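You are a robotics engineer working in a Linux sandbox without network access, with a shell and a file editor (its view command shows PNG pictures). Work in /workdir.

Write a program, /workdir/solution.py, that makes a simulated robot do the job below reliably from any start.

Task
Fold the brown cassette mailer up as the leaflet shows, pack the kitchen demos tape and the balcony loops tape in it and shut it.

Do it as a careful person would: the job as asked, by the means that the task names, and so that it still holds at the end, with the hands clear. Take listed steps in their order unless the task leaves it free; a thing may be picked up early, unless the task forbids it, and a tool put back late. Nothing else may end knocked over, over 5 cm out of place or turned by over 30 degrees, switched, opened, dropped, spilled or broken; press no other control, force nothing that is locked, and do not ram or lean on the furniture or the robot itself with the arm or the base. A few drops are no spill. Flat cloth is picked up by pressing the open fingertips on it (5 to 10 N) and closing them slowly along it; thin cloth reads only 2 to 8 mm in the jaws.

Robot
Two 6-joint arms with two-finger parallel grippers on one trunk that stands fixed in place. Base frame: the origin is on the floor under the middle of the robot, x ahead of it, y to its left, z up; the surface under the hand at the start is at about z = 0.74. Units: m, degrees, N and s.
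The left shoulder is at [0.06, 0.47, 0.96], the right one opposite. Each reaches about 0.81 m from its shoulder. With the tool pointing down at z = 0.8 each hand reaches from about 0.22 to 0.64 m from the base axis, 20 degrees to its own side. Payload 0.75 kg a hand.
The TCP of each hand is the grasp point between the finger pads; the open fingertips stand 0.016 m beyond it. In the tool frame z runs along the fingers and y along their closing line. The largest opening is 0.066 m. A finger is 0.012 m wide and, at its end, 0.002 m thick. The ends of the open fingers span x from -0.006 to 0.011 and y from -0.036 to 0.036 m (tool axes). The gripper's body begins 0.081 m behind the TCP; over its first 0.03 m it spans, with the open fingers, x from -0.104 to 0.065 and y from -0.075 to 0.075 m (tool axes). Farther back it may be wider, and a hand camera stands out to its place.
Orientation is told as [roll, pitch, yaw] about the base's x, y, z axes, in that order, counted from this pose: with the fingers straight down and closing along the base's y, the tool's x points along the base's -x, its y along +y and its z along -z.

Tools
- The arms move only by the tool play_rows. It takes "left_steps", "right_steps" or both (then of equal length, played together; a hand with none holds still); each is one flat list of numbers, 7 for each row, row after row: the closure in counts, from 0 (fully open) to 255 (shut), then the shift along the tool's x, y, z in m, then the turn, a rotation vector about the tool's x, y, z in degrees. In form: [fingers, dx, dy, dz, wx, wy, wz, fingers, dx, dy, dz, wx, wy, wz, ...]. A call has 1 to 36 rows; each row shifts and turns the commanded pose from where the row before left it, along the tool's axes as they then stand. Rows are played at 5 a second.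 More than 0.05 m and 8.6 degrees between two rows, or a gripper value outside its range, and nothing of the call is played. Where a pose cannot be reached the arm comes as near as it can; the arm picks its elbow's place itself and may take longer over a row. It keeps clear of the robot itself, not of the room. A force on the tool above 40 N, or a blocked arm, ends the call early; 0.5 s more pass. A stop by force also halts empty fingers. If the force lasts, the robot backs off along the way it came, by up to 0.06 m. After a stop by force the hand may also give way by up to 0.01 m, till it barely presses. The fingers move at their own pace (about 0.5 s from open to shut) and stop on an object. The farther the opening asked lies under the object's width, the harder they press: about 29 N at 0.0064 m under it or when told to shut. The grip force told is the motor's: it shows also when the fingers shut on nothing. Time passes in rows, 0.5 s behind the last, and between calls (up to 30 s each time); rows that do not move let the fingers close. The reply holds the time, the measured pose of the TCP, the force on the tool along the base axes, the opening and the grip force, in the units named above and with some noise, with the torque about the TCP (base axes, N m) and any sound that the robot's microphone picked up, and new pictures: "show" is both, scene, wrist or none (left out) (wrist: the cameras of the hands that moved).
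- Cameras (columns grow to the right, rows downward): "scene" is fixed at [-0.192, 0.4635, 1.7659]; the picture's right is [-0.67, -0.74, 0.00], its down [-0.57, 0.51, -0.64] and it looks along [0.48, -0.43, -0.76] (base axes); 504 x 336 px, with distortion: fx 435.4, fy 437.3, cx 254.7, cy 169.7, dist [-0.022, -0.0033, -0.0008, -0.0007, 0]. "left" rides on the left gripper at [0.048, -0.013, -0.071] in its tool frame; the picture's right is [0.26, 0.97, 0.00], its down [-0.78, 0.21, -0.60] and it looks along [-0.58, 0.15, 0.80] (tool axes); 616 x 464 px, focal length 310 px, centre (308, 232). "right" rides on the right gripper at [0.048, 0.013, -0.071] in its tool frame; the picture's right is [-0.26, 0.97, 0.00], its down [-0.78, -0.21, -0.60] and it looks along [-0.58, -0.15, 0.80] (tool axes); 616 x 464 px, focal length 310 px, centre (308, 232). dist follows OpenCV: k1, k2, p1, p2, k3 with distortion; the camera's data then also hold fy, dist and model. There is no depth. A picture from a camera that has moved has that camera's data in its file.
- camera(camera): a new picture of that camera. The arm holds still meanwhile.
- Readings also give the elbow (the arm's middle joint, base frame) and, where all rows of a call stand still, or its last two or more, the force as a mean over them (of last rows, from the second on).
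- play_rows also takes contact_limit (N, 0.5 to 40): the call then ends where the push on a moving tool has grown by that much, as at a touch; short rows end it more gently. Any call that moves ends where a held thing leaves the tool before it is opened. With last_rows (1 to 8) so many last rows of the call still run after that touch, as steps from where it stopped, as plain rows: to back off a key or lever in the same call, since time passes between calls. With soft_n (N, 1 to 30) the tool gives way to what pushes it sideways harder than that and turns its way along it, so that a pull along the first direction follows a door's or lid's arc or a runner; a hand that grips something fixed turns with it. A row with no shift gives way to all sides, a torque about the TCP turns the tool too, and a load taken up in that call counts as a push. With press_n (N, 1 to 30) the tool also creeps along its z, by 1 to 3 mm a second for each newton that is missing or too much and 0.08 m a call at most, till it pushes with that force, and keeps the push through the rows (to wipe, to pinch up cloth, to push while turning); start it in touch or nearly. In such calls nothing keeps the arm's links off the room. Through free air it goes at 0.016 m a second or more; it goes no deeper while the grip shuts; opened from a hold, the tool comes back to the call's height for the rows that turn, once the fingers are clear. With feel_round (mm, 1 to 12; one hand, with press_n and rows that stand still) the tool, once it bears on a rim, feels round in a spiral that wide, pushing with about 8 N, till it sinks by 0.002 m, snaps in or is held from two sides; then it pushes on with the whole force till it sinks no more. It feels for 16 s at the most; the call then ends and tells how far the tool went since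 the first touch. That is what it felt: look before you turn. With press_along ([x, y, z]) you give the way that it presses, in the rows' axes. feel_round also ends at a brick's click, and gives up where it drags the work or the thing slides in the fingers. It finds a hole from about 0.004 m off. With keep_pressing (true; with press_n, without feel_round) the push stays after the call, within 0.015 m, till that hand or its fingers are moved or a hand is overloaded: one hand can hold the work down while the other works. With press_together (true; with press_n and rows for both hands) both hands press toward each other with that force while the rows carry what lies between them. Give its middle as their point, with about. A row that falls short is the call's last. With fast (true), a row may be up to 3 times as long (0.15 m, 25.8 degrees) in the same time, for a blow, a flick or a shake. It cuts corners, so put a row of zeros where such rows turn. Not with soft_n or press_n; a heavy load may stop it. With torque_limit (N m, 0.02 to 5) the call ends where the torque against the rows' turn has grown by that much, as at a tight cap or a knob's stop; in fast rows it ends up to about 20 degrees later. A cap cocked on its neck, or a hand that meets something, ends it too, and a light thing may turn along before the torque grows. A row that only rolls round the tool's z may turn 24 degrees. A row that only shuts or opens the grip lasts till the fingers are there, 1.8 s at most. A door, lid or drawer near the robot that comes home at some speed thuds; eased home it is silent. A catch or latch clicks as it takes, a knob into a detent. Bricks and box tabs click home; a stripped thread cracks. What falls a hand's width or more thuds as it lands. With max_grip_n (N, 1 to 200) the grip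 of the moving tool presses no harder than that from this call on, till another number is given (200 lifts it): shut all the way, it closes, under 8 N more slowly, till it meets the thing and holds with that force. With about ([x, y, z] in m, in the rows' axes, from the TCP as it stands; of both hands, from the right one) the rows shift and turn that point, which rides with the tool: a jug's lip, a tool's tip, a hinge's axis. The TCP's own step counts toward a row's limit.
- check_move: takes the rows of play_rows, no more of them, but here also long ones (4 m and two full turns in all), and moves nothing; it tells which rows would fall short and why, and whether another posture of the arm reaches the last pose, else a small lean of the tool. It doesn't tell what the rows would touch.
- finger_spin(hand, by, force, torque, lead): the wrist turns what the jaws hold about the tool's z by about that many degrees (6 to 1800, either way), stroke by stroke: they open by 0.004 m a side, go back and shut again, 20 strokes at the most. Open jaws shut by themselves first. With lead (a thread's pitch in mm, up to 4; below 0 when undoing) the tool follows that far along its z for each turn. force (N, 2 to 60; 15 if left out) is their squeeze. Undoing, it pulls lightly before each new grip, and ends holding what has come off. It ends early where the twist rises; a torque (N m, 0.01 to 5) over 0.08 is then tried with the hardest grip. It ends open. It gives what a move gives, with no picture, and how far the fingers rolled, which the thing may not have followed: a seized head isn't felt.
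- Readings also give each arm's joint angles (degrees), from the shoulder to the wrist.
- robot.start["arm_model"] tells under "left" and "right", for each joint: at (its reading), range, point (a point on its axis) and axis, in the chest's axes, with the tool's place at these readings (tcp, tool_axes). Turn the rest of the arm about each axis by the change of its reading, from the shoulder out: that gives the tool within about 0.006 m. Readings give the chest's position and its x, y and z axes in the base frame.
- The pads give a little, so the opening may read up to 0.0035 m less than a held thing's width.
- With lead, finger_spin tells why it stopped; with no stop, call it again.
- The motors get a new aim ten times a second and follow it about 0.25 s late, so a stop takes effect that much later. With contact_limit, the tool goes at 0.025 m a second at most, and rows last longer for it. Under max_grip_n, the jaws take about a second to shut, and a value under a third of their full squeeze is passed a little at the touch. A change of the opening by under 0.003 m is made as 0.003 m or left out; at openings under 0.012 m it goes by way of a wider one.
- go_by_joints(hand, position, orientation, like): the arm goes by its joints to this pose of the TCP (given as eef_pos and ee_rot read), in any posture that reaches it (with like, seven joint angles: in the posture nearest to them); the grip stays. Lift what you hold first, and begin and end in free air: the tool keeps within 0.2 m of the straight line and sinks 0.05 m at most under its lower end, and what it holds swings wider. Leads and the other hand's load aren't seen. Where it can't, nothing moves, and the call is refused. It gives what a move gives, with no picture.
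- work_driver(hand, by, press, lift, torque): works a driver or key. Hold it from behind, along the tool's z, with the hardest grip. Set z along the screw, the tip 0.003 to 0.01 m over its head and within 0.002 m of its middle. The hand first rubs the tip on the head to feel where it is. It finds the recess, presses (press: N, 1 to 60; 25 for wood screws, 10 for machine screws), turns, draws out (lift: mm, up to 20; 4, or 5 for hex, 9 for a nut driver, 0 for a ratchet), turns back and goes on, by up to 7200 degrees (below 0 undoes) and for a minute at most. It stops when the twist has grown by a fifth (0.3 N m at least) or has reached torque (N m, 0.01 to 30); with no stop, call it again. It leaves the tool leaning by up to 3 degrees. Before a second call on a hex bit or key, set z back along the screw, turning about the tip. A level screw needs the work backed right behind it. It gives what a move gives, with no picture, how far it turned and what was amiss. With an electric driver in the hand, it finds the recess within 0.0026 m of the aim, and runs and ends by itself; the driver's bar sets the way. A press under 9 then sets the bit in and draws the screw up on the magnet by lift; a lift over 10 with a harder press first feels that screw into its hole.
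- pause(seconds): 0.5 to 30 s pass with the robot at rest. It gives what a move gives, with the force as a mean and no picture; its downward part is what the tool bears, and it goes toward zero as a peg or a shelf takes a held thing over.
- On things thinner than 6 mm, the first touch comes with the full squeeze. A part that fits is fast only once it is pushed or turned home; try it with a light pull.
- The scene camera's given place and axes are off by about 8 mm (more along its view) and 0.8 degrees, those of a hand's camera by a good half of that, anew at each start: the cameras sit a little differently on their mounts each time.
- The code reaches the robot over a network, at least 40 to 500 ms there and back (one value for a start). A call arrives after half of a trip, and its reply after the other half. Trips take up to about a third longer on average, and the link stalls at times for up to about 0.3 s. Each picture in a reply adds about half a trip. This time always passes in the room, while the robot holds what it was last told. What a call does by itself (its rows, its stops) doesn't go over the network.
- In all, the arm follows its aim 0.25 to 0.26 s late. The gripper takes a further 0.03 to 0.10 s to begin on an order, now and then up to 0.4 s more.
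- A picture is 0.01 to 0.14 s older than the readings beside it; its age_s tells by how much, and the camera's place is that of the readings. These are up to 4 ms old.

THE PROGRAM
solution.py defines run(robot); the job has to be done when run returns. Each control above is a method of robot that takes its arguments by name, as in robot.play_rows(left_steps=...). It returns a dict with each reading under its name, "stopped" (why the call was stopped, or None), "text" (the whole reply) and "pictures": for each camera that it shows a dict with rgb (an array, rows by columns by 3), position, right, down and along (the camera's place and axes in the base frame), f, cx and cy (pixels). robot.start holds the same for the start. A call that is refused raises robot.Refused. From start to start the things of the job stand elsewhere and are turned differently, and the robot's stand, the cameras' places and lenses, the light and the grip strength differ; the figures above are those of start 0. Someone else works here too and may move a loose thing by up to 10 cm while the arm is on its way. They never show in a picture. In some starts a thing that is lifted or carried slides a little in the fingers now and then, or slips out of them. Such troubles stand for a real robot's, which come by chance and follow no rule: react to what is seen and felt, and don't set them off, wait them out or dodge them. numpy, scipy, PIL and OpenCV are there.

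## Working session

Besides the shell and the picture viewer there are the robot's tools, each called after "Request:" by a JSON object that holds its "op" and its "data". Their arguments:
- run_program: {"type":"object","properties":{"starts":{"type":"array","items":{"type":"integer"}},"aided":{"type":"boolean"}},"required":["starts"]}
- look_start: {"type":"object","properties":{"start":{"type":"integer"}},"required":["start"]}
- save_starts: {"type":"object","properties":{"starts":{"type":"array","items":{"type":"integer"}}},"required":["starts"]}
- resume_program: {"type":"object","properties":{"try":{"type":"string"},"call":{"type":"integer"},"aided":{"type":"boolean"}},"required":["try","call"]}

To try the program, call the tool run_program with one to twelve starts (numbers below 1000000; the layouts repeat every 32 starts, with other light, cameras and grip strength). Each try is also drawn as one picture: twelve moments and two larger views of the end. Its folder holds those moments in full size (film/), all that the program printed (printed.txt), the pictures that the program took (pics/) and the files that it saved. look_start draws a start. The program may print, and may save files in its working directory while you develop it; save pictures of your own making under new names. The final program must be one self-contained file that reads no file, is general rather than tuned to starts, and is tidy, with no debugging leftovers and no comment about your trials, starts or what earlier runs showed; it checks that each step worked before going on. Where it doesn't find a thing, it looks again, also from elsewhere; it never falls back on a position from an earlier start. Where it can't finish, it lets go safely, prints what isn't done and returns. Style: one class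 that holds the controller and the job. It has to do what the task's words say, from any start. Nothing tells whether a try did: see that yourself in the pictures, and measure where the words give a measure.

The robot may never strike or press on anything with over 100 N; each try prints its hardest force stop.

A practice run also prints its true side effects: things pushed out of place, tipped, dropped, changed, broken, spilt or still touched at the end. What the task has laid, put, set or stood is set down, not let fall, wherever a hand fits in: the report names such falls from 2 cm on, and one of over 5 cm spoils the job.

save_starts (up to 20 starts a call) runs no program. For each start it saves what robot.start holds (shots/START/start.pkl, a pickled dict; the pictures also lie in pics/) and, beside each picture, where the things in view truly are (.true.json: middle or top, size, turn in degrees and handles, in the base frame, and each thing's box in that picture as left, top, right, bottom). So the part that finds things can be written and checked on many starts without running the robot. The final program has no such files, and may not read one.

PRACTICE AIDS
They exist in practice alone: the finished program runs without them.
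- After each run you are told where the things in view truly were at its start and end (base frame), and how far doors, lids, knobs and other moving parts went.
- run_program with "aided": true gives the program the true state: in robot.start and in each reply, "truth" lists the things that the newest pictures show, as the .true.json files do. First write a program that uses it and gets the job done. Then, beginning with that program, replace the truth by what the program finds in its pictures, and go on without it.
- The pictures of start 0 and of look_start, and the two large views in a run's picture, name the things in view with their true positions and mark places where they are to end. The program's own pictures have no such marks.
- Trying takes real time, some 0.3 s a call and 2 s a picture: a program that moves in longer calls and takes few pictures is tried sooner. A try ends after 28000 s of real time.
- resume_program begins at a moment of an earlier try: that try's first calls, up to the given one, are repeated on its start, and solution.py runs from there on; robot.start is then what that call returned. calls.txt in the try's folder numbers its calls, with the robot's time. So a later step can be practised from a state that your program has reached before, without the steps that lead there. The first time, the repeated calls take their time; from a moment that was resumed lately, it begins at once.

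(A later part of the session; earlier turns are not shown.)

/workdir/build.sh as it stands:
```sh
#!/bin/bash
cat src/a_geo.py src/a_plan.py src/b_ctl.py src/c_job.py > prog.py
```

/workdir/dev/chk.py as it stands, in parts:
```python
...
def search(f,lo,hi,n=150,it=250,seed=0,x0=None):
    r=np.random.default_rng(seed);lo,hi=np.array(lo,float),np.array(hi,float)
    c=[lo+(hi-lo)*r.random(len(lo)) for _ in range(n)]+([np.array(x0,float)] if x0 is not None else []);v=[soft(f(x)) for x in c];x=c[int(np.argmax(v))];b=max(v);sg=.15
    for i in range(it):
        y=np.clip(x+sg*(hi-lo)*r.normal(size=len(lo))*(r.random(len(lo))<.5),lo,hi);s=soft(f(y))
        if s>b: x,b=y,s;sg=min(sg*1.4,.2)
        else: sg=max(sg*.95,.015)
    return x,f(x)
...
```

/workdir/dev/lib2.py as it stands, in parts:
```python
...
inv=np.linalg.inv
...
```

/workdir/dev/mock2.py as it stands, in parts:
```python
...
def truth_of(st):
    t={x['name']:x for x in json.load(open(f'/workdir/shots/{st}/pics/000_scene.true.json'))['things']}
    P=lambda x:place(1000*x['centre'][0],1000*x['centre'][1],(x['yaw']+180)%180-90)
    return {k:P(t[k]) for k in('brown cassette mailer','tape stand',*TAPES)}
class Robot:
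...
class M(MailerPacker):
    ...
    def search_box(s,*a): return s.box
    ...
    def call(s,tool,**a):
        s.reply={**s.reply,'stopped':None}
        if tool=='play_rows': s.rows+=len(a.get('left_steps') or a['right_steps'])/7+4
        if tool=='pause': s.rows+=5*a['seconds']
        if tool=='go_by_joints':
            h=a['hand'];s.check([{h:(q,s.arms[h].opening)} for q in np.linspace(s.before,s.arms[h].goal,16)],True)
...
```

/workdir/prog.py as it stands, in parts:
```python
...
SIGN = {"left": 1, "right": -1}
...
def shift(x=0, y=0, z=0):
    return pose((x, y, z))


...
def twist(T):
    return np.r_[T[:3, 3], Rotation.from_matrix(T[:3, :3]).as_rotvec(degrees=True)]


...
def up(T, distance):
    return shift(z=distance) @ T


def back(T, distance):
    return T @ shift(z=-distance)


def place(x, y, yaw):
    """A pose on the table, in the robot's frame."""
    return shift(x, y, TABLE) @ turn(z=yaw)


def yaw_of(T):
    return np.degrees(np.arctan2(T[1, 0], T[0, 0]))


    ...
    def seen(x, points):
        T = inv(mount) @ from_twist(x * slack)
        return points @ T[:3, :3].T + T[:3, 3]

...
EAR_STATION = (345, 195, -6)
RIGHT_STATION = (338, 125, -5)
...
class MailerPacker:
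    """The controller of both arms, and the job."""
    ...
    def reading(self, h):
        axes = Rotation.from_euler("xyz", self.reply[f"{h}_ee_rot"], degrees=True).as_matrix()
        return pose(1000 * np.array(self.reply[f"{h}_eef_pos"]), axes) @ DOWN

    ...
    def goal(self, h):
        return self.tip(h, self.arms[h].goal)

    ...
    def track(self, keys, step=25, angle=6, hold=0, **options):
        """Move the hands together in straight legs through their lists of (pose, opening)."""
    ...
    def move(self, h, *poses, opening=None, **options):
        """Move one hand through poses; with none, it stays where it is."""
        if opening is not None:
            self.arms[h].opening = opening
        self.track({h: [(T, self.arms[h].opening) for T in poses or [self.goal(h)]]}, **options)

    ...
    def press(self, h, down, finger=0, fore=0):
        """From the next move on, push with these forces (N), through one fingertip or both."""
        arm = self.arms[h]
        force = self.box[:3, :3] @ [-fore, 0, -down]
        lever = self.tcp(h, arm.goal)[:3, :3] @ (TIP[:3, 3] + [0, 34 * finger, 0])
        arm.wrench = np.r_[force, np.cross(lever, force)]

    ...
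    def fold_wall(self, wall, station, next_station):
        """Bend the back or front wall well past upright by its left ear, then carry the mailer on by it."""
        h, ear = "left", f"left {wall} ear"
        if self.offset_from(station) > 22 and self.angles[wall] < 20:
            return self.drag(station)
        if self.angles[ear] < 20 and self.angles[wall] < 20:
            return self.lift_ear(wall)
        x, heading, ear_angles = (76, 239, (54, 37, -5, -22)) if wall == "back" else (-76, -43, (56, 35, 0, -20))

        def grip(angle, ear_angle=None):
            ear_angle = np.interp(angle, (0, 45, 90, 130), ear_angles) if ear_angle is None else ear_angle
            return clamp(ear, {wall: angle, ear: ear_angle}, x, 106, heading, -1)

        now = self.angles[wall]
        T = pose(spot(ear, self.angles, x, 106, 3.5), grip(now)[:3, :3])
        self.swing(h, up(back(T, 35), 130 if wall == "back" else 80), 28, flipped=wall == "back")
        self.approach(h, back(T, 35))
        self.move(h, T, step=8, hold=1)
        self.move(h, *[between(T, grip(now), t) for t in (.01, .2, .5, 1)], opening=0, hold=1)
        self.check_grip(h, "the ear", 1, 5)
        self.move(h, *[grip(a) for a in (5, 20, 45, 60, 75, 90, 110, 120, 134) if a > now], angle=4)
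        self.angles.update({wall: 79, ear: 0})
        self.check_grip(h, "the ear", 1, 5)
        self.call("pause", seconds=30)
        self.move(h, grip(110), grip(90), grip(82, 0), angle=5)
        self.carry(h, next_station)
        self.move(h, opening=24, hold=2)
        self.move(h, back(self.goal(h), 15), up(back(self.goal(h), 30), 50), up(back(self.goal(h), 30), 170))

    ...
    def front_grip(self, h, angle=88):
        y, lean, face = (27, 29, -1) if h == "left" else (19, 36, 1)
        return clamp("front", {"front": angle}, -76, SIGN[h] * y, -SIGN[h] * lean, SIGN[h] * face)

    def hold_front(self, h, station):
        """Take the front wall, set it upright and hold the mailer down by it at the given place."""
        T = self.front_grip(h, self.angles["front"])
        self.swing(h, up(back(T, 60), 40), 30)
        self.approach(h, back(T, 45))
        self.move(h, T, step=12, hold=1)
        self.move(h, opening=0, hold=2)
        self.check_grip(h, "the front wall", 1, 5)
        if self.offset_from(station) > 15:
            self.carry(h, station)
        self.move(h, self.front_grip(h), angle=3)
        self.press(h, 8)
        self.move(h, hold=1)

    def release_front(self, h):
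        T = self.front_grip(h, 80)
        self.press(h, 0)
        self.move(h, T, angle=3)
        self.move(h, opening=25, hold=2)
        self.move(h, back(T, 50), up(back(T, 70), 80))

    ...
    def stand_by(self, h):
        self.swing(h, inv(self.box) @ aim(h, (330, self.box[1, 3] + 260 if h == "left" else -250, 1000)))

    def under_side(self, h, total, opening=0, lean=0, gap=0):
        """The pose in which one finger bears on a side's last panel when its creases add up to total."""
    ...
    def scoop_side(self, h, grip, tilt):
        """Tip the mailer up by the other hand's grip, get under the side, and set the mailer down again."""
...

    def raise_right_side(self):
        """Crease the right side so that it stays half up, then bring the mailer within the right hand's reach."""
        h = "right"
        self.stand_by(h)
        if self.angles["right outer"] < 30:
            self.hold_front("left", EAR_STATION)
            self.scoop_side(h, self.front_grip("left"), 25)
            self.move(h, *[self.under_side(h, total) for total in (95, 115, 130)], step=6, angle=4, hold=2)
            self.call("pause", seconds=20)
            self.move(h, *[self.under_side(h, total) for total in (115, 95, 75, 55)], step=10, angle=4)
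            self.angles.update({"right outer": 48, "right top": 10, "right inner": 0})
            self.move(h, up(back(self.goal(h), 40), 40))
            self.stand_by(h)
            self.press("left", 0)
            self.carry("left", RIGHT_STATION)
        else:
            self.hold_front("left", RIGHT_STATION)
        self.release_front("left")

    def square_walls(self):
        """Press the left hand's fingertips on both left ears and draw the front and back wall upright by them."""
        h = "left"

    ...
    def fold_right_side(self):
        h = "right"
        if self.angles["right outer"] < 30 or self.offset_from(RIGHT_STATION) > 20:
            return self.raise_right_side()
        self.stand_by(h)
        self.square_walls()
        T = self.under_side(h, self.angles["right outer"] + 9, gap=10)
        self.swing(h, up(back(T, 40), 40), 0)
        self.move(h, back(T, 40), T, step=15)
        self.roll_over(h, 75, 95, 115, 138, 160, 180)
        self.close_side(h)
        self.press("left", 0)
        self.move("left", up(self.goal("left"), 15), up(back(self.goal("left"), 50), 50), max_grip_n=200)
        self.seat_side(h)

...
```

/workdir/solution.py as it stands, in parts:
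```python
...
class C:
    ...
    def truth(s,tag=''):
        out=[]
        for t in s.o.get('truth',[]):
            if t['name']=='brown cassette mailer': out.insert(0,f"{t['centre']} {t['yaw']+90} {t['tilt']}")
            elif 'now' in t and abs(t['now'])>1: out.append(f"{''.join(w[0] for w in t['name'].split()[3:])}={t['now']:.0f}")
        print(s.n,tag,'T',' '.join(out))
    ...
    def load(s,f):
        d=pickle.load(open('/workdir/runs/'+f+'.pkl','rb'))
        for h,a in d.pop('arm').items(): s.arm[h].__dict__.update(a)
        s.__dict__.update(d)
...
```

```bash
cd /workdir; cat dev/geo2.py | cut -c1-260
```

```text
def _panels():
    out={'base':(None,0,0,[(-52.5,-83.3),(52.5,-83.3),(52.5,83.3),(-52.5,83.3)]),
     'front':('base',(-52.5,0),(0,1),[(-52.5,80),(-110,80),(-110,10.5),(-104,8.5),(-100,0),(-104,-8.5),(-110,-10.5),(-110,-80),(-52.5,-80)]),
     'back':('base',(52.5,0),(0,-1),[(52.5,-80),(110.5,-80),(110.5,80),(52.5,80)]),
     'lid':('back',(110.5,0),(0,-1),[(110.5,-72),(212,-72),(212,72),(110.5,72)])}
    half=[(212,67.5),(244,67),(254,64),(260.5,56.7),(263.3,47)]
    out['flap']=('lid',(212,0),(0,-1),[(x,-y) for x,y in half]+half[::-1])
    ear=[(55.5,80),(108.5,80),(106.5,103),(92.5,126.8),(58.5,126.8),(55.5,122)]
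    for n,s in(('L',1),('R',-1)):
        def add(name,parent,y,poly): out[name+n]=(parent,(0,s*y),(s,0),[(a,s*b) for a,b in poly])
        add('fear','front',80,[(-a,b) for a,b in ear]);add('bear','back',80,ear)
        add('outer','base',83.3,[(-54,83.3),(54,83.3),(54,141.2),(-54,141.2)])
        add('top','outer'+n,141.2,[(-49.5,141.2),(49.5,141.2),(49.5,148.1),(-49.5,148.1)])
        add('inner','top'+n,148.1,[(-49.5,148.1),(49.5,148.1),(47,203),(-47,203)])
        add('wing','lid',72,[(112.5,72),(204,72),(188.3,120),(157,120),(139.3,109.8),(125.3,97.5),(115.5,84)])
    return out
PANELS=_panels()
def frames(ang):
    F={'base':np.eye(4)}
    for n,(par,pt,ax,poly) in PANELS.items():
        if par:
            p=np.array([*pt,1.5])/1000;R=rv(np.radians(ang.get(n,0))*np.array([*ax,0.]));F[n]=F[par]@mk(p-R@p,R)
    return F
SG={'left':1,'right':-1};SUF={'left':'L','right':'R'}
def HOLD(h,y,lean,fl,front=88): return G('front',dict(front=front),-76,SG[h]*y,-SG[h]*lean,fl*SG[h])
def rolled(h,a):
    """box tipped toward hand h's side"""
    p=np.array([0,SG[h]*.0833,0]);R=Rx(-SG[h]*a);return mk(p-R@p,R)
def earpath(h,wall,wa,es,out,fore,yaw,r=28,l=37,gap=5):
    s=SG[h];n=('fear' if wall=='front' else 'bear')+SUF[h];R=P(0,0,0,s*yaw,-fore,s*out)[:3,:3];res=[]
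    for e in es:
        p=frames({wall:wa,n:e})[n]@np.array([(52.5+r)*(1 if wall=='back' else -1),s*(80+l),-gap,1000])/1000;res.append((mk(p[:3],R),{n:e}))
    return res
CHAIN=np.array([[0,0,0],[20,7,6],[45,11,9],[70,17,13],[90,28,20],[90,50,40],[90,62,55],[90,72,66],[90,82,78],[90,90,90]])
def flapang(h,t): return {k+SUF[h]:np.interp(t,CHAIN.sum(1),CHAIN[:,i]) for i,k in enumerate(('outer','top','inner'))}
def flappose(h,t,x,out,w,fore=0,yaw=0,l=184,gap=1):
    """the finger nearer the box's middle bears on the inner wall's underside"""
    s=SG[h];ang=flapang(h,t);p=frames(ang)['inner'+SUF[h]]@np.array([x,s*l,-gap,1000])/1000
    return fing(mk(p[:3],P(0,0,0,180+s*yaw,-fore,s*out)[:3,:3]),w/1000,s),ang
def BB(x,y,yaw=0): return mk([x,y,.74],Rz(yaw))
def back(T,d): return T@mk([0,0,-d/1000])
def swing(c,h,T,g=None,flip=False,speed=7):
    """joint-space move"""
    a=c.arm[h];a.bias=np.zeros(6);q=a.solve(c.B@T,np.array([0,.5,2,0,1,0.]))
    if q[4]<0: q[3]+=np.pi;q[4]*=-1;q[5]+=np.pi
    q[[3,5]]=(q[[3,5]]+np.pi)%(2*np.pi)-np.pi
    if a.qd[4]<0: return c.joints(h,q)
    n=1
    while True:
        Ts=[inv(c.B)@a.true(a.qd+(q-a.qd)*t) for t in np.linspace(0,1,n+1)];D=[inv(A)@B for A,B in zip(Ts,Ts[1:])]
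        if max(max(np.linalg.norm(d[:3,3])/.035,np.degrees(np.linalg.norm(vr(d[:3,:3])))/speed) for d in D)<=1 and np.degrees(abs(q-a.qd)).max()/n<12: break
        n+=1
    c.ang0=dict(c.ang);c.play({h:[(T,c.g[h] if g is None else g) for T in Ts[1:]]})
def wait(c,t):
    while t>0 and not MOCK: c.n+=1;c.r.pause(seconds=min(t,30));t-=30
def carry(c,h,B1,lift=4):
    T0=c.goal(h);T=inv(c.B)@B1@T0
    if MOCK: c.B=B1;c.arm[h].qd=c.arm[h].solve(B1@T0,c.arm[h].qd);return
    c.go(**{h:[up(T0,lift),up(T,lift),T]},v=.012,w=3,hold=1);c.B=B1
def wallgrip(wall):
    n,x,psi,es={'back':('bearL',76,239,[54,37,-5,-22]),'front':('fearL',-76,-43,[56,35,0,-20])}[wall]
    def E(th,e=None,dz=0):
        a={wall:th,n:np.interp(th,[0,45,90,130],es) if e is None else e};return G(n,a,x,106,psi,-1,dz),a
    return n,E
def liftear(c,wall):
    n,E=wallgrip(wall);x=76 if wall=='back' else -76;h='left'
    pinch(c,h,(x,126.8),(0,1),0,6,25,46.8,0,34,n);see(c)
    if MOCK: c.ang[n]=12
    pinch(c,h,(x,126.8),(0,1),0,7,25,46.8,c.ang[n],60,n);see(c)
def foldwall(c,wall):
    n,E=wallgrip(wall);h='left';T0,a0=E(0);T=T0.copy();T[:3,3]=E(0,c.ang[n],2)[0][:3,3];A=back(T,35)
    c.go(left=up(c.goal(h),100))
    if wall=='back': c.jump(h,up(A,130),True)
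    else: swing(c,h,up(A,80))
    c.go(left=A,g={h:cnt(.028)},hold=1);c.settle(h);c.go(left=T,v=.008,hold=1);c.show(h)
    c.go(left=[lerp(T,T0,t) for t in(.01,.2,.5,1)],g={h:255},hold=1,ang=a0);c.show(h)
    for tt in((5,20,45),(60,75,90),(110,120,132)): c.go(left=[E(t)[0] for t in tt],w=4,ang=E(tt[-1])[1])
    c.show(h);c.truth()
def endwall(c,wall,B1):
    n,E=wallgrip(wall);h='left';wait(c,60)
    c.go(left=[E(110)[0],E(90)[0],E(82,0)[0]],w=5,ang=E(82,0)[1]);carry(c,h,B1)
    c.go(left=c.goal(h),g={h:cnt(.024)},hold=2,ang={n:0});c.go(left=[back(c.goal(h),15),up(back(c.goal(h),30),50)]);see(c)
OT={'left':'right','right':'left'}
def park(c,h,g=None):
    s=SG[h];swing(c,h,inv(c.B)@P(330,s*350,1000,0),g)
def hold(c,H,gy,lean,fl):
    c.grip=(gy,lean,fl);T=HOLD(H,*c.grip,c.ang['front']);swing(c,H,up(back(T,60),40),cnt(.03));c.go(**{H:back(T,45)},hold=1);c.settle(H)
    c.go(**{H:T},v=.012,hold=1);c.go(**{H:T},g={H:255},hold=2);c.go(**{H:HOLD(H,*c.grip)},w=3,ang=dict(front=88));c.press(H,8);c.go(**{H:c.goal(H)},hold=1);c.show(H,'hold');c.truth()
def unhold(c,H,a=80):
    c.press(H,0);T=HOLD(H,*c.grip,a);c.go(**{H:T},w=3,ang=dict(front=a));c.go(**{H:T},g={H:cnt(.025)},hold=2);c.go(**{H:[back(T,50),up(back(T,70),80)]})
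def ear(c,h,wall):
    n=('fear' if wall=='front' else 'bear')+SUF[h];wa=c.ang[wall]
    o0,o1={'fearR':((22,6,-52),(44,-2,-100)),'fearL':((35,-10,30),(41,8,0)),'bearR':((24,30,-55),(33,25,-16)),'bearL':((48,0,-70),(43,22,-5))}[n]
    def E(e,gap=5):
        k=np.clip(e/142,0,1);return earpath(h,wall,wa,[e],*(np.array(o0)*(1-k)+np.array(o1)*k),r=32,gap=gap)[0][0]
    T=E(0,22);swing(c,h,up(back(T,70),30),255);c.go(**{h:[back(T,50),T]},v=.015,hold=1)
    for es in((0,15,30,50,70),(90,110,125,142)): c.go(**{h:[E(e) for e in es]},v=.008,ang={n:es[-1]})
    c.go(**{h:c.goal(h)},hold=1);c.show(h);c.truth(n);wait(c,60)
    c.go(**{h:[E(e) for e in(125,105,85,70)]},v=.008,ang={n:80});c.go(**{h:[back(E(65),40),up(back(E(65),80),40)]});c.truth(n)
def track(c,v=.008,w=4,hold=0,ang={},kw={},**keys):
    """keys: hand -> list of (pose, opening mm); played together"""
    c.ang0=dict(c.ang);c.ang={**c.ang,**ang};out={h:[] for h in keys};cur={h:(c.goal(h),66*(1-c.g[h]/255)) for h in keys}
    for step in zip(*keys.values()):
        n=max(len(c.line(cur[h][0],[T],v,w)) for h,(T,_) in zip(keys,step))
        for h,(T,o) in zip(keys,step):
            A,o0=cur[h];out[h]+=[(lerp(A,T,(i+1)/n),cnt((o0+(o-o0)*(i+1)/n)/1000)) for i in range(n)];cur[h]=(T,o)
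    c.play({h:p+p[-1:]*hold for h,p in out.items()},**kw)
CHAIN=np.array([[0,0,0],[30,7,6],[55,11,9],[78,18,13],[90,32,16],[90,68,22],[90,85,32],[90,90,48],[90,90,70],[90,90,90]])
FL={'right':(25,-6,48,25,13,-3,7,52,0),'left':(15,-12,30,15,10,-10,-3,50,0)}
def flapW(h,t,w,tilt=0,extra=0,par=None):
    roll,fx,o0,o1,o2,f0,f1,y0,y1=par or FL[h]
    k=np.interp(t,[0,75,138,207],[0,.3,.7,1]);out=np.interp(t,[0,75,138,180,207,240,270],[o0,o1,o2,o2,10,3,0])+tilt
    d=np.clip(112-out-t,0,90);l=203-np.interp(t,[80,138,180,228,270],[26,18,13,7,1])*cosd(d);gap=1+26*sind(d)+3*min(1,d/10)+extra
    return flappose(h,t,fx,out,w,f0+k*(f1-f0),y0+k*(y1-y0),l,gap)[0]
def flap(c,h,B1):
    H=OT[h];roll=FL[h][0];TH=HOLD(H,*c.grip);sf=SUF[h];W=lambda *a,**k:flapW(h,*a,**k)
    park(c,h,255);c.press(H,0);B0=c.B;D=inv(B0)@B1;Y=mk([0,0,0],D[:3,:3])
    c.go(**{H:[lerp(np.eye(4),Y,k)@rolled(H,roll*k)@TH for k in(.25,.5,.75,1)]+[Y@up(rolled(H,roll)@TH,2),D@up(rolled(H,roll)@TH,2),D@rolled(H,roll)@TH]},v=.01,w=3);c.B=B1;c.truth('rolled')
    T=rolled(H,roll)@W(0,0,roll,6);A=mk([0,SG[h]*.04,.018])@T
    if MOCK: c.B=B1@rolled(H,roll);X=inv(rolled(H,roll))
    else: X=np.eye(4)
    swing(c,h,X@up(A,60));c.go(**{h:[X@A,X@T]},v=.015,hold=1);c.B=B1;c.truth('under')
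    c.press(H,10);ks=np.linspace(0,1,7)
    track(c,**{H:[(rolled(H,roll*(1-k))@TH,0) for k in ks],h:[(rolled(H,roll*(1-k))@W(75*k,0,roll*(1-k)),0) for k in ks]},ang=flapang(h,75));c.truth('75');c.show(H);c.show(h)
    track(c,**{h:[(W(t,0),0) for t in(95,115,138,160)]},v=.006,hold=2,ang=flapang(h,160));c.show(h);c.pic();wait(c,20)
    track(c,**{h:[(W(t,0),0) for t in(138,115,95,75,55)]},v=.01,ang=flapang(h,80));c.go(**{h:up(back(c.goal(h),40),40)});c.pic()
def pressW(H,tf,tb,out=50,yaw=90,r=44.5,l=39):
    s=SG[H];F=frames({'front':tf,'back':tb,'fear'+SUF[H]:82,'bear'+SUF[H]:80})
    a,b=[(F[n+SUF[H]]@np.array([k*(52.5+r),s*(80+l),1.5,1000]))[:3]/1000 for n,k in(('fear',-1),('bear',1))]
    return mk((a+b)/2,P(0,0,0,s*yaw,0,s*out)[:3,:3])@mk([.0084,0,.010]),1000*(b[0]-a[0])-12
def earpress(c,H):
    tf,tb=c.ang['front'],c.ang['back'];T,w=pressW(H,tf,tb)
    swing(c,H,up(back(T,40),50),cnt(w/1000));c.go(**{H:up(T,10)},hold=1);c.settle(H);c.pic(H)
    c.go(**{H:T},v=.004);c.press(H,8);c.go(**{H:T},hold=1,kw=dict(max_grip_n=10));c.show(H);c.truth('on')
    track(c,**{H:[pressW(H,tf+k*(91-tf),tb+k*(91-tb)) for k in np.linspace(0,1,7)[1:]]},hold=3,ang=dict(front=90,back=90));c.show(H);c.pic(H);c.pic()
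def roll(c,h,enter=True):
    W=lambda *a,**k:flapW(h,*a,**k);sf=SUF[h];s=SG[h]
    if enter: c.go(**{h:[back(W(60,0,0,10),40),W(60,0,0,10)]},v=.015)
    for seq in(((75,0),(95,0),(115,20),(138,50)),((160,60),(180,63)),((195,63),(207,60)),((218,52),(228,44))):
        if seq[0][0]==195 and not enter: letgo(c,OT[h])
        track(c,**{h:[(W(t,w),w) for t,w in seq]},v=.005,hold=1,ang=flapang(h,seq[-1][0]));c.show(h);c.pic()
    def F(w,z):
        T=W(270,10);T[1,3]=s*(84.8-w/2)/1000;T[2,3]=z/1000;return T
    c.press(h,10,s);track(c,**{h:[(F(42,12),42),(F(40,3.5),40)]},v=.003,hold=2);c.show(h);c.pic()
    c.press(h,0);track(c,**{h:[(F(w,4),w) for w in(39,34,29,24,20,16,12,8,4)]+[(F(6,4),0)]},hold=3,ang=flapang(h,270));c.show(h);c.truth('squeezed');c.mark('s'+sf)
    c.go(**{h:F(10,4)},g={h:cnt(.016)},hold=2);c.go(**{h:F(10,18)});c.go(**{h:F(10,18)},g={h:255},hold=6,kw=dict(max_grip_n=11))
    c.press(h,26);c.go(**{h:F(10,4)},v=.003,hold=3);c.show(h);c.truth('slid');c.press(h,0);c.go(**{h:F(10,4)},g={h:cnt(.022)},hold=3,kw=dict(max_grip_n=200));c.go(**{h:F(10,90)})
def SIDE(h,x=-5,z=38,fore=35): return P(x,SG[h]*80,z,0,-fore)
def unpress(c,H):
    c.press(H,0);T=c.goal(H);c.go(**{H:[up(T,15),up(back(T,50),50)]},kw=dict(max_grip_n=200))
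def seat(c,h):
    s=SG[h];T=P(-15,s*77.5,62,90*s,-10);A=mk([-.04,s*.05,.04]);c.go(**{h:A@c.goal(h)},g={h:255});swing(c,h,A@T);c.go(**{h:up(T,8)},hold=1);c.settle(h)
    c.go(**{h:T},v=.003);c.press(h,24);c.go(**{h:T},hold=3);c.show(h);c.pic();c.press(h,0);c.go(**{h:[up(T,15),A@T]});c.pic()
def holdside(c,H,**k):
    T=SIDE(H,**k);c.go(**{H:mk([-.04,SG[H]*.1,.08])@c.goal(H)});swing(c,H,mk([-.02,SG[H]*.1,.08])@T,cnt(.035));c.go(**{H:up(T,35)},hold=1);c.settle(H);c.go(**{H:T},v=.012);c.go(**{H:T},g={H:255},hold=2);c.show(H);c.side=T
def flap2(c,h,B1):
    H=OT[h];roll=15;TH=c.side;W=lambda *a,**k:flapW(h,*a,**k);t0=c.ang['outer'+SUF[h]]
    D=inv(c.B)@B1;c.go(**{H:[rolled(H,roll*k)@TH for k in(.5,1)]+[up(rolled(H,roll)@TH,2),D@up(rolled(H,roll)@TH,2),D@rolled(H,roll)@TH]},v=.01,w=3);c.B=B1;c.truth('rolled')
    T=rolled(H,roll)@W(t0,0,roll+t0,6);A=mk([0,SG[h]*.04,.018])@T
    swing(c,h,up(A,60),255);c.go(**{h:[A,T]},v=.015,hold=1);c.truth('under')
    c.press(H,8);ks=np.linspace(0,1,7)
    track(c,**{H:[(rolled(H,roll*(1-k))@TH,0) for k in ks],h:[(rolled(H,roll*(1-k))@W(t0+(75-t0)*k,0,(roll+t0)*(1-k)),0) for k in ks]},ang=flapang(h,75));c.truth('75');c.show(H);c.show(h)
def letgo(c,H):
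    c.press(H,0);T=c.goal(H);c.go(**{H:T},g={H:cnt(.03)},hold=1);c.go(**{H:[back(T,45),mk([0,SG[H]*.07,.02])@back(T,45)]})
def tapepose(c,name):
    if MOCK: return {'kitchen':mk([.395,-.265,.784],Rz(-7)),'balcony':mk([.386,-.344,.784],Rz(-7))}[name]
    t=[t for t in c.r.start['truth']+c.o['truth']+TAPES if t['name'].startswith(name)][0];return mk(t['centre'],Rz(t['yaw']+90))
TAPES=[dict(name='kitchen',centre=[.395,-.265,.784],yaw=-97),dict(name='balcony',centre=[.386,-.344,.784],yaw=-97)]
def tape(c,name,floor,psi=18,yaw=0):
    h='right';K=inv(c.B)@tapepose(c,name);g=P(0,0,35-13,yaw,-psi);T=K@g
    swing(c,h,up(T,80),cnt(.04));c.go(right=up(T,25),hold=1);c.settle(h);c.go(right=T,v=.01);c.go(right=T,g={h:255},hold=2);c.show(h);c.held=inv(g)
    def L(a,z=0):
        """tape leaning at a degrees on its far long edge"""
        return mk([.036,0,(floor+z)/1000],Ry(a-90)@Rz(90))@mk([0,-.0085,.035])
    c.go(right=up(T,85),v=.015);c.show(h);swing(c,h,mk([-.05,-.24,.11])@L(58)@g,speed=5);c.go(right=[mk([-.04,-.1,.09])@L(55)@g,mk([-.02,0,.075])@L(53)@g,L(52,45)@g,L(50,8)@g],v=.015,hold=1);c.settle(h);c.pic(h)
    c.go(right=L(49,-1)@g,v=.003,hold=1);c.held=None;c.show(h);c.pic()
    def F(a,el,d,w):
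        T=L(el)@g;E=np.array([36-70*cosd(a)+d*cosd(el),0,floor+70*sind(a)-d*sind(el)])+w/2*np.array([sind(el),0,cosd(el)]);T[:3,3]=E/1000;return T,w
    track(c,right=[F(49,49,13,17),F(49,50,13,26)],hold=1)
    track(c,right=[F(42,60,11,26),F(35,70,9,24),F(30,78,7,24)],v=.004,hold=1);c.pic();c.pic(h)
    track(c,right=[F(28,79,0,24),F(28,78,-8,24)],v=.003,hold=1);c.go(right=[back(c.goal(h),60),mk([-.05,-.02,.03])@back(c.goal(h),80)]);c.pic(h);c.pic();c.go(right=mk([0,-.18,0])@c.goal(h))
    if not MOCK: print([(t['centre'],t['yaw'],t['tilt']) for t in c.o['truth'] if t['name'].startswith(name)])
BOX=dict(front=90,back=90,**{k+s:90 for k in('fear','bear','outer','top','inner') for s in'LR'})
def TUCK(f,a,b,psi,fl,lid=0): return G('flap',{**BOX,'lid':lid,'flap':f},212+a,b,psi,fl)
def FRONT(h,y,lean,fl,z=40): return G('front',BOX,-51-z,SG[h]*y,-SG[h]*lean,fl*SG[h])
def WING(h,w,out,fore,yaw,u=45,v=38,gap=5,lid=0):
    s=SG[h];p=frames({**BOX,'lid':lid,'wing'+SUF[h]:w})['wing'+SUF[h]]@np.array([110.5+u,s*(72+v),-gap,1000])/1000
    return mk(p[:3],P(0,0,0,s*yaw,-fore,s*out)[:3,:3])
def VEE(lid,f,yaw=90,side=0,a=38,b=38,y=0):
    F=frames({**BOX,'lid':lid,'flap':f});A=(F['flap']@[.212+a/1000,y/1000,0,1])[:3];Bq=(F['lid']@[.212-b/1000,y/1000,0,1])[:3];d=Bq-A
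    return mk((A+Bq)/2,Ry(-np.degrees(np.arctan2(d[2],d[0])))@Rx(-side)@Rz(yaw)@R0),1000*np.linalg.norm(d)
def tuck(c,par=(28,36,-118,1)):
    h='left';W=lambda f:TUCK(f,*par);T=W(0)
    swing(c,h,up(back(T,70),20),cnt(.03));c.go(left=back(T,45),hold=1);c.settle(h);c.go(left=T,v=.012,hold=1);c.pic(h);c.go(left=T,g={h:255},hold=2);c.show(h)
    c.press(h,10);c.go(left=T,hold=1)
    for ff in((15,30,45),(60,75,90),(110,132)): c.go(left=[W(f) for f in ff],w=4,ang=dict(flap=ff[-1]),hold=1);c.show(h);c.pic()
    wait(c,30);c.go(left=[W(f) for f in(110,90,76)],w=4,ang=dict(flap=76));c.press(h,0);c.go(left=W(76),g={h:cnt(.02)},hold=2);c.go(left=[back(W(76),50),up(back(W(76),80),40)]);see(c)
def front(c,H):
    T=FRONT(H,*{'right':(27,38,1),'left':(-22,8,-1)}[H]);A=lambda d,a:mk(T[:3,3],Ry(-a*(H=='left'))@T[:3,:3])@mk([0,0,-d/1000])
    swing(c,H,mk([-.02,SG[H]*.03,.02])@A(60,22),cnt(.03));c.go(**{H:A(32,22)},hold=1);c.settle(H);c.go(**{H:[A(10,22),A(0,14),T]},v=.01,hold=1);c.go(**{H:T},g={H:255},hold=2);c.press(H,10);c.go(**{H:T},hold=1);c.show(H,'hold')
    return [A(0,14),A(10,22),A(32,22),mk([-.02,SG[H]*.05,.02])@A(60,22)]
def wing(c,h,seqs=((0,15,30,50),(70,90,110,125,140,155,163))):
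    H=OT[h];n='wing'+SUF[h];park(c,h,255);away=front(c,H);o0,o1=np.array({'left':((50,-28,60),(62,15,56)),'right':((43,-29,-89),(60,6,-57))}[h])
    l0=c.ang.get('lid',0);W=lambda w,gap=4:WING(h,w,*(o0+(o1-o0)*min(w,140)/140+[0,.5*max(w-135,0),0]),gap=gap,lid=l0+np.interp(w,[0,20,60,140],[0,6,6,-3]));T=W(seqs[0][0],20)
    swing(c,h,up(back(T,60),20));c.go(**{h:[back(T,40),T]},v=.015,hold=1)
    for ww in seqs: c.go(**{h:[W(w) for w in ww]},v=.008,ang={n:ww[-1]},hold=1);c.show(h);c.pic()
    wait(c,30);c.pic();c.go(**{h:[W(w) for w in(140,120,100,80,62)]},v=.008,ang={n:72});c.go(**{h:[back(W(60),40),up(back(W(60),80),40)]})
    c.press(H,0);c.go(**{H:c.goal(H)},g={H:cnt(.026)},hold=2);c.go(**{H:away},v=.015);see(c)
def lower(c,top=64):
    O={'left':(50,8,-30),'right':(40,0,-7)};W=lambda h,w,l,gap=3:WING(h,w,*O[h],u=72,v=16,gap=gap,lid=l);l0=c.ang.get('lid',0)
    for h in O: swing(c,h,mk([0,SG[h]*.04,.03])@W(h,60,l0,12),255)
    c.go(**{h:W(h,65,l0,8) for h in O},hold=1);c.settle(*O)
    for h in O: c.press(h,np.array([0,-SG[h]*7,0]))
    c.go(**{h:[W(h,80,l0),W(h,96,l0)] for h in O},v=.004,hold=2,ang=dict(wingL=96,wingR=96));c.show('left');c.show('right');c.pic()
    for h in O: c.press(h,np.array([0,-SG[h]*8,-3]))
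    for ll in((l0+4,20),(30,40),(50,top)): c.go(**{h:[W(h,96,l) for l in ll] for h in O},v=.004,hold=1,ang=dict(lid=ll[-1]));c.show('left');c.show('right');c.pic()
    wait(c,20);c.pic()
    for h in O: c.press(h,0)
    c.go(**{h:[W(h,96,top,14),mk([0,SG[h]*.06,.04])@W(h,96,top,14)] for h in O},v=.008,ang=dict(lid=40));see(c)
def shut(c):
    h='left';l0=c.ang.get('lid',0)
    def W(l): return VEE(l,np.interp(l,[0,15,35,54,66,70],[c.ang['flap'],86,92,116,116,110]),-90,15,32,np.interp(l,[0,8,50],[8,12,28]))
    T,w=W(l0);swing(c,h,mk([0,.01,.04])@T,cnt((w+8)/1000));c.go(left=up(T,10),hold=1);c.settle(h);c.go(left=T,v=.003);c.press(h,np.array([-1,0,-4]))
    for ll in((l0+4,15,22),(28,35),(42,48,54),(58,62),(66,70)): track(c,left=[W(l) for l in ll],v=.004,hold=1,ang=dict(lid=ll[-1]));c.show(h);c.pic()
    c.mark('v')
    def L(l,w,lean): return fing(mk((frames({**BOX,'lid':l})['lid']@[.212-.028,0,0,1])[:3],Ry(-lean)@Rx(-15)@Rz(-90)@R0),w/1000,1),w
    track(c,left=[L(71,44,28),L(76,56,22)],v=.004,hold=1,ang=dict(lid=76,flap=100));c.show(h);c.pic()
    c.press(h,10,1)
    for ll in((80,84),(87,90)): track(c,left=[L(l,62,15) for l in ll],v=.004,hold=2,ang=dict(lid=ll[-1],flap=90));c.show(h);c.pic()
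    c.press(h,18,1);c.go(left=c.goal(h),hold=4);c.show(h);c.pic();wait(c,30);c.press(h,0);c.go(left=up(c.goal(h),60));see(c);wait(c,30);see(c)
```

```bash
cd /workdir; cat > dev/ed.py <<'E'
import sys,glob
def rep(old,new):
    hits=[f for f in glob.glob('/workdir/src/*.py') if old in open(f).read()]
    assert len(hits)==1,(hits,old)
    s=open(hits[0]).read();assert s.count(old)==1,(s.count(old),old)
    open(hits[0],'w').write(s.replace(old,new))
def redef(name,new):
    """replace a function or method by name"""
    import re
    for f in glob.glob('/workdir/src/*.py'):
        s=open(f).read();m=re.search(r'^( *)def %s\(.*?(?=\n+(?:\1(?:def |# ---)|[^ \n])|\n*\Z)'%name,s,re.S|re.M)
        if m:
            open(f,'w').write(s[:m.start()]+new.strip('\n')+s[m.end():]);return
    raise KeyError(name)
E
python3 - <<'E'
import sys;sys.path.insert(0,'dev')
from ed import *
redef('carry','''
    def carry(self, station, *hands):
        """Carry the mailer to a place, just clear of the table, with the hands that are on it."""
        way = inv(self.box) @ place(*station)
        self.track({h: [(move @ self.goal(h), self.arms[h].opening) for move in (shift(z=4), up(way, 4), way)]
                    for h in hands}, step=12, angle=3, hold=1)
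        self.box = place(*station)
''')
rep("self.carry(h, next_station)","self.carry(next_station, h)")
rep("""            self.carry(h, station)
        self.move(h, self.front_grip""","""            self.carry(station, h)
        self.move(h, self.front_grip""")
rep("""            self.carry(h, station)
        return T""","""            self.carry(station, h)
        return T""")
redef('raise_right_side','''
    def raise_right_side(self):
        """Lift the right side, bring the mailer within the right hand's reach, and crease the side to stay half up."""
        h = "right"
        self.stand_by(h)
        if self.angles["right outer"] < 30:
            self.hold_front("left", EAR_STATION)
            self.scoop_side(h, self.front_grip("left"), 25)
            self.press("left", 0)
            self.carry(RIGHT_STATION, "left", h)
            self.press("left", 10)
            self.move("left", hold=1)
            self.move(h, *[self.under_side(h, total) for total in (95, 115, 138, 160)], step=6, angle=4, hold=2)
            self.call("pause", seconds=20)
            self.move(h, *[self.under_side(h, total) for total in (138, 115, 95, 75, 55)], step=10, angle=4)
            self.angles.update({"right outer": 50, "right top": 25, "right inner": 5})
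            self.move(h, up(back(self.goal(h), 40), 40))
            self.stand_by(h)
        else:
            self.hold_front("left", RIGHT_STATION)
        self.release_front("left")
''')
E
./build.sh; time python3 dev/mock2.py 16; grep -h " T " runs/03[3-9]*/printed.txt | grep row | head -30
```

```text
views [10, 10]
STAGE 1 back wall up 94
STAGE 2 front wall up 230
STAGE 3 left ears in 338
 hold_front:870 fold_ears:909 5 rows: r plate -0@2
 sweep_ear:898 fold_ears:912 20 rows: l d405-left wing -4@17
 sweep_ear:901 fold_ears:912 8 rows: l d405-left wing -4@0
STAGE 4 right ears in 455
STAGE 5 right side wall rolled 578
 raise_right_side:964 fold_right_side:1040 16 rows: r finger-kit -8@15
 raise_right_side:966 fold_right_side:1040 4 rows: r finger-kit -1@0
 fold_right_side:1045 6 rows: r finger-kit -8@5
 roll_over:993 fold_right_side:1046 31 rows: r finger-kit -6@0
 roll_over:993 close_side:1005 fold_right_side:1047 10 rows: r rail-right inner -11@8
 close_side:1007 fold_right_side:1047 9 rows: r rail-right inner -17@6
 close_side:1009 fold_right_side:1047 13 rows: r rail-right inner -18@5
STAGE 6 left side wall rolled 746
 roll_over:993 fold_left_side:1075 25 rows: l rail-other -0@23, r rail-other -0@23, l cam-left wing -2@23
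 release_side:1068 fold_left_side:1076 2 rows: l rail-other -0@0, r rail-other -0@0
 release_side:1069 fold_left_side:1076 5 rows: l rail-other -1@0, r rail-other -1@0
 roll_over:993 close_side:1005 fold_left_side:1077 11 rows: l cam-left wing -6@9, l rail-left inner -10@9, l cam-lid -1@9
 close_side:1007 fold_left_side:1077 9 rows: l rail-left inner -16@6, l cam-lid -6@3, l cam-left wing -6@2
 close_side:1009 fold_left_side:1077 13 rows: l rail-left inner -16@7, l cam-lid -6@0, l cam-left wing -6@0
 close_side:1013 fold_left_side:1077 3 rows: l cam-left wing -6@0
 close_side:1014 fold_left_side:1077 1 rows: l cam-left wing -6@0
 close_side:1015 fold_left_side:1077 7 rows: l cam-left wing -6@0
 close_side:1017 fold_left_side:1077 8 rows: l cam-left wing -6@0
 close_side:1019 fold_left_side:1077 4 rows: l cam-left wing -6@0
 close_side:1020 fold_left_side:1077 4 rows: l cam-left wing -6@1
STAGE 7 kitchen demos tape packed 831
 pack_tape:1129 3 rows: r finger-kit -9@0
 pack_tape:1140 6 rows: r finger-kit -5@0
 pack_tape:1148 9 rows: r rail-lid -0@7
 pack_tape:1150 6 rows: r rail-lid -0@0
STAGE 8 balcony loops tape packed 877
 pack_tape:1129 3 rows: r finger-bal -9@0
 pack_tape:1140 6 rows: r finger-bal -5@0
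 pack_tape:1148 10 rows: r rail-lid -0@8
STAGE 9 tuck flap bent 923
STAGE 10 left wing bent 993
STAGE 11 right wing bent 1062
 crease_wing:1208 23 rows: r joint3 -2@21
STAGE 12 lid shut 1138
 shut_lid:1245 8 rows: l rail-flap -4@1
time 1180.0
176 65 T [0.337, 0.132, 0.742] -4.0 0 fw=89 riw=22 lfe=80 rwt=33 low=10 row=23 rfe=83 lbe=75 rbe=77 lwt=1 bw=69 liw=1
178  T [0.338, 0.131, 0.741] -4.0 0 riw=20 fw=88 rwt=56 lfe=80 row=67 rbe=79 low=10 lbe=75 lwt=1 bw=69 liw=1
178  T [0.338, 0.131, 0.741] -4.0 0 riw=20 fw=88 rwt=56 lfe=80 row=67 rbe=79 low=10 lbe=75 lwt=1 bw=69 liw=1
180  T [0.338, 0.13, 0.741] -4.0 0 riw=17 rwt=81 fw=88 lfe=80 row=69 rbe=80 low=10 lbe=75 bw=69 lwt=1 liw=1
180  T [0.338, 0.13, 0.741] -4.0 0 riw=17 rwt=81 fw=88 lfe=80 row=69 rbe=80 low=10 lbe=75 bw=69 lwt=1 liw=1
182  T [0.338, 0.13, 0.741] -4.0 0 riw=6 rwt=78 fw=88 lfe=80 row=90 rbe=110 low=10 lbe=75 bw=68 lwt=1 liw=1
182  T [0.338, 0.13, 0.741] -4.0 0 riw=6 rwt=78 fw=88 lfe=80 row=90 rbe=110 low=10 lbe=75 bw=68 lwt=1 liw=1
184  T [0.339, 0.131, 0.741] -3.0 0 rwt=76 riw=11 fw=88 row=91 lfe=80 rbe=112 low=10 lbe=75 bw=68 lwt=1 liw=1
184  T [0.339, 0.131, 0.741] -3.0 0 rwt=76 riw=11 fw=88 row=91 lfe=80 rbe=112 low=10 lbe=75 bw=68 lwt=1 liw=1
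185 squeezed T [0.339, 0.131, 0.741] -3.0 0 rwt=76 riw=14 fw=88 row=89 lfe=80 rbe=110 low=10 lbe=75 bw=68 lwt=1 liw=1
186 open T [0.339, 0.131, 0.741] -3.0 0 riw=20 rwt=76 fw=88 lfe=80 row=81 rbe=91 low=10 lbe=75 bw=67 lwt=1 liw=1
187  T [0.339, 0.131, 0.741] -3.0 0 riw=20 rwt=76 fw=88 lfe=80 row=81 rbe=91 low=10 lbe=75 bw=66 lwt=1 liw=1
189  T [0.339, 0.13, 0.741] -4.0 0 riw=14 rwt=66 fw=88 lfe=80 row=71 rbe=80 low=10 lbe=75 lwt=1 bw=67 liw=1
190  T [0.339, 0.13, 0.741] -4.0 0 riw=14 rwt=66 fw=88 lfe=80 row=71 rbe=81 low=10 lbe=75 lwt=1 bw=67 liw=1
175 75 T [0.335, 0.128, 0.741] -6.0 0 riw=12 fw=88 lfe=83 rwt=13 row=51 low=10 rbe=77 rfe=85 lbe=75 lwt=1 bw=69 liw=1
177  T [0.336, 0.128, 0.742] -6.0 0 riw=14 fw=88 rwt=28 lfe=83 row=90 rfe=90 rbe=92 low=10 lbe=75 lwt=1 bw=69
179  T [0.336, 0.128, 0.741] -5.0 0 rwt=64 riw=17 fw=88 row=89 lfe=83 rfe=89 rbe=96 low=10 lbe=75 bw=69 lwt=1
181  T [0.336, 0.127, 0.741] -6.0 0 rwt=62 riw=54 row=87 fw=88 rfe=89 lfe=83 rbe=90 low=10 bw=68 lbe=75 lwt=1
183  T [0.336, 0.127, 0.741] -6.0 0 riw=78 rwt=56 row=88 rfe=89 fw=88 rbe=89 lfe=83 low=10 bw=68 lbe=75 lwt=1
185  T [0.337, 0.128, 0.741] -5.0 0 rwt=47 riw=112 row=90 rfe=89 fw=88 rbe=89 lfe=83 low=10 bw=68 lbe=75 lwt=1
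186 squeezed T [0.337, 0.127, 0.741] -5.0 0 rwt=46 riw=113 row=90 rfe=89 fw=88 rbe=89 lfe=83 low=10 bw=68 lbe=75 lwt=1
188  T [0.335, 0.126, 0.742] -6.0 0 riw=110 rwt=41 row=89 rfe=89 fw=88 rbe=89 lfe=83 low=10 bw=68 lbe=75 lwt=1
191  T [0.335, 0.123, 0.743] -6.0 1 riw=67 rwt=36 fw=88 lfe=83 rfe=87 row=71 rbe=81 low=10 lbe=75 lwt=1 bw=68
175 75 T [0.336, 0.128, 0.741] -6.0 0 riw=12 fw=88 lfe=83 rwt=12 row=51 low=11 rbe=77 rfe=85 lbe=75 lwt=1 bw=69 liw=1
177  T [0.336, 0.128, 0.742] -5.0 0 riw=13 fw=88 lfe=83 row=90 rbe=92 low=11 lbe=75 lwt=1 bw=69 liw=1
190  T [0.334, 0.124, 0.742] -6.0 0 riw=109 row=89 rwt=41 fw=88 rbe=89 lfe=83 low=10 bw=68 lbe=75 lwt=1
192  T [0.334, 0.124, 0.742] -6.0 0 rwt=37 riw=78 fw=88 row=80 lfe=83 rbe=85 low=10 lbe=75 bw=68 lwt=1
193  T [0.334, 0.124, 0.742] -6.0 0 rwt=37 riw=78 fw=88 row=80 lfe=83 rbe=85 low=10 lbe=75 bw=68 lwt=1
175 75 T [0.335, 0.128, 0.741] -6.0 0 riw=12 fw=88 lfe=83 rwt=13 row=51 low=10 rbe=77 rfe=85 lbe=75 lwt=1 bw=69 liw=1
181  T [0.337, 0.127, 0.741] -5.0 0 fw=88 lfe=83 riw=2 low=10 lbe=75 lwt=1 rwt=30 bw=69 liw=1 row=51 rbe=77
real	0m29.034s
user	0m27.360s
sys	0m1.354s
```

```bash
cd /workdir; ls runs/049_start2/pics | head; head -5 runs/049_start2/calls.txt; tail -3 runs/049_start2/calls.txt | cut -c1-200; df -h . | tail -1; du -sh runs
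python3 - <<'E'
import sys;sys.path.insert(0,'dev')
from ed import *
rep('''for total in (138, 115, 95, 75, 55)], step=10, angle=4)
            self.angles.update({"right outer": 50, "right top": 25, "right inner": 5})''','''for total in (138, 115, 95, 75)],
                      self.under_side(h, 75, gap=8), step=10, angle=4)
            self.angles.update({"right outer": 51, "right top": 30, "right inner": 2})''')
rep('''        if self.angles["right outer"] < 30:
            self.hold_front''','''        if self.angles["right outer"] < 42:
            self.hold_front''')
rep('''if self.angles["right outer"] < 30 or''','''if self.angles["right outer"] < 42 or''')
rep('''T = self.under_side(h, self.angles["right outer"] + 9, gap=10)''','''T = self.under_side(h, 75, gap=12)''')
E
cat > dev/hook.py <<'E'


# ================= development hook
import pickle, time
np.set_printoptions(precision=1, suppress=True, linewidth=200)
NAMES={'front wall':'front','back wall':'back','lid':'lid','tuck flap':'flap',**{f'{s} {n}':f'{s} {k}' for s in SIGN for n,k in(('front ear','front ear'),('back ear','back ear'),('outer wall','outer'),('wall top','top'),('inner wall','inner'),('lid wing','wing'))}}
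def short(n): return ''.join(w[0] for w in n.split()) if ' ' in n else n[:2]
class Stop(Exception): pass
class Dev(MailerPacker):
    def __init__(s,robot):
        s.n=0;s.seen=[];s.truth={};s.skip=0;s.looks=0
        if RESUME:
            s.__dict__.update(pickle.load(open(f'/workdir/runs/{RESUME[0]}/s{RESUME[1]}.pkl','rb')));s.robot=robot;s.reply={**s.reply,**robot.start};s.skip=1;s.looks=0
        else: super().__init__(robot)
    def call(s,tool,**a):
        s.n+=1;super().call(tool,**a)
        if s.reply.get('stopped'): print(' ',s.n,'STOP',s.reply['stopped'][:80])
        if s.reply.get('heard'): print(' ',s.n,'heard',s.reply['heard'])
        for t in s.reply.get('truth',[]): s.truth[t['name']]=t
    def view(s,h,picture=None):
        v=super().view(h,picture);p=picture or s.reply['pictures'][h]
        s.seen.append(dict(n=s.n,hand=h,joints=v.joints,opening=v.opening,focal=v.focal,centre=v.centre,camera=v.camera,png=cv2.imencode('.png',p['rgb'])[1]));return v
    def mark(s):
        pickle.dump({k:({x:y for x,y in v.items() if x!='pictures'} if k=='reply' else v) for k,v in s.__dict__.items() if k not in('robot','seen')},open(f's{s.n}.pkl','wb'))
    def true_state(s):
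        m=s.truth.get('brown cassette mailer')
        return (place(1000*m['centre'][0],1000*m['centre'][1],m['yaw']+90) if m else None),{NAMES[n[22:]]:t['now'] for n,t in s.truth.items() if n[22:] in NAMES}
    def calibrate(s):
        if not RESUME: super().calibrate()
    def adjust(s,views):
        prior=pickle.dumps((s.box,s.arms));t=time.process_time();ok=super().adjust(views)
        pickle.dump((prior,s.seen[-len(views):],s.true_state()),open(f'cal{s.n}.pkl','wb'))
        print(s.n,'CAL',ok,'good',[sum(hasattr(v,'seen') and v.hand==h for v in views) for h in SIGN],'misfit %.2f'%getattr(s,'misfit',-1),'cpu %.0f'%(time.process_time()-t),*[np.degrees(a.zero) for a in s.arms.values()]);return ok
    def locate(s,views,changed):
        t=time.process_time();fit=super().locate(views,changed);s.fit=(fit.quality,fit.hits,time.process_time()-t)
        pickle.dump((s.box,dict(s.angles),changed,s.seen[-len(views):],s.true_state(),list(s.packed)),open(f'look{s.n}.pkl','wb'));return fit
    def look(s,changed=()):
        if s.skip: s.skip=0;return
        s.truth={};super().look(changed);B,A=s.true_state()
        print(f"{s.n} t{s.reply['clock']:.0f} box {s.box[0,3]:.0f},{s.box[1,3]:.0f},{yaw_of(s.box):.0f}",'' if B is None else f'e{twist(inv(B)@s.box)[[0,1,5]]}',f'q{s.fit[0]:.2f} c{s.fit[2]:.0f}',
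              ' '.join(f"{short(k)}={v:.0f}"+(f"/{A[k]:.0f}" if k in A else '') for k,v in s.angles.items() if k in changed or abs(v-A.get(k,v))>5))
        s.mark();s.looks+=1
        if s.looks>=LOOKS: raise Stop
    def find_tape(s,name):
        k=len(s.seen);s.truth={};T=super().find_tape(name);t=s.truth.get(name);pickle.dump((name,s.seen[k:],t),open(f'tape{s.n}.pkl','wb'))
        print(' ',s.n,name,T[:2,3],'%.1f'%yaw_of(T),t and (t['centre'],t['yaw']+90));return T
    def attain(s,done,step,changed):
        if UNTIL and getattr(step,'func',step).__name__==UNTIL: raise Stop
        super().attain(done,step,changed)
def run(robot):
    try: Dev(robot).run()
    except Stop: print('stopped by hook')
E
cat > dv.sh <<'E'
#!/bin/bash
# dv.sh RESUME LOOKS UNTIL
./build.sh; (cat prog.py dev/hook.py; echo "RESUME=${1:-None};LOOKS=${2:-999};UNTIL='${3}'"; [ -n "$4" ] && cat $4) > solution.py; python3 -c "import solution"
E
chmod +x dv.sh; ./dv.sh None 999
```

```text
416_scene.json
416_scene.png
427_scene.json
427_scene.png
429_scene.json
429_scene.png
431_scene.json
431_scene.png
436_scene.json
436_scene.png
1 1.4 s go_by_joints
2 2.3 s go_by_joints
3 5.4 s play_rows
4 6.7 s play_rows
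5 7.8 s play_rows
423 1268.8 s camera
424 1299.6 s pause
425 1299.8 s camera
/dev/vda        252G  2.2G   79G   3% /
673M	runs
```

```bash
cd /workdir; cat > dev/u1.py <<'E'
import sys,time;sys.path.insert(0,'dev')
from mock2 import *
for st in range(32):
    try: r=Robot(st)
    except Exception as e: print(st,e);continue
    m=MailerPacker(r);t=time.time();B=m.search_box([m.view(h,r.start['pictures'][h]) for h in SIGN],m.angles);T=truth_of(st)
    print(st,twist(inv(T['brown cassette mailer'])@B)[[0,1,5]],'%.1fs'%(time.time()-t),T['brown cassette mailer'][:2,3],round(yaw_of(T['brown cassette mailer'])),T['kitchen demos tape'][:2,3],round(yaw_of(T['kitchen demos tape'])),m.reading('left')[:3,3],m.reading('right')[:3,3])
E
python3 dev/u1.py
```

```text
Traceback (most recent call last):
  File "/workdir/dev/u1.py", line 6, in <module>
    m=MailerPacker(r);t=time.time();B=m.search_box([m.view(h,r.start['pictures'][h]) for h in SIGN],m.angles);T=truth_of(st)
                                                                                                                ~~~~~~~~^^^^
  File "/workdir/dev/mock2.py", line 33, in truth_of
    return {k:P(t[k]) for k in('brown cassette mailer','tape stand',*TAPES)}
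                ~^^^
KeyError: 'tape stand'
```

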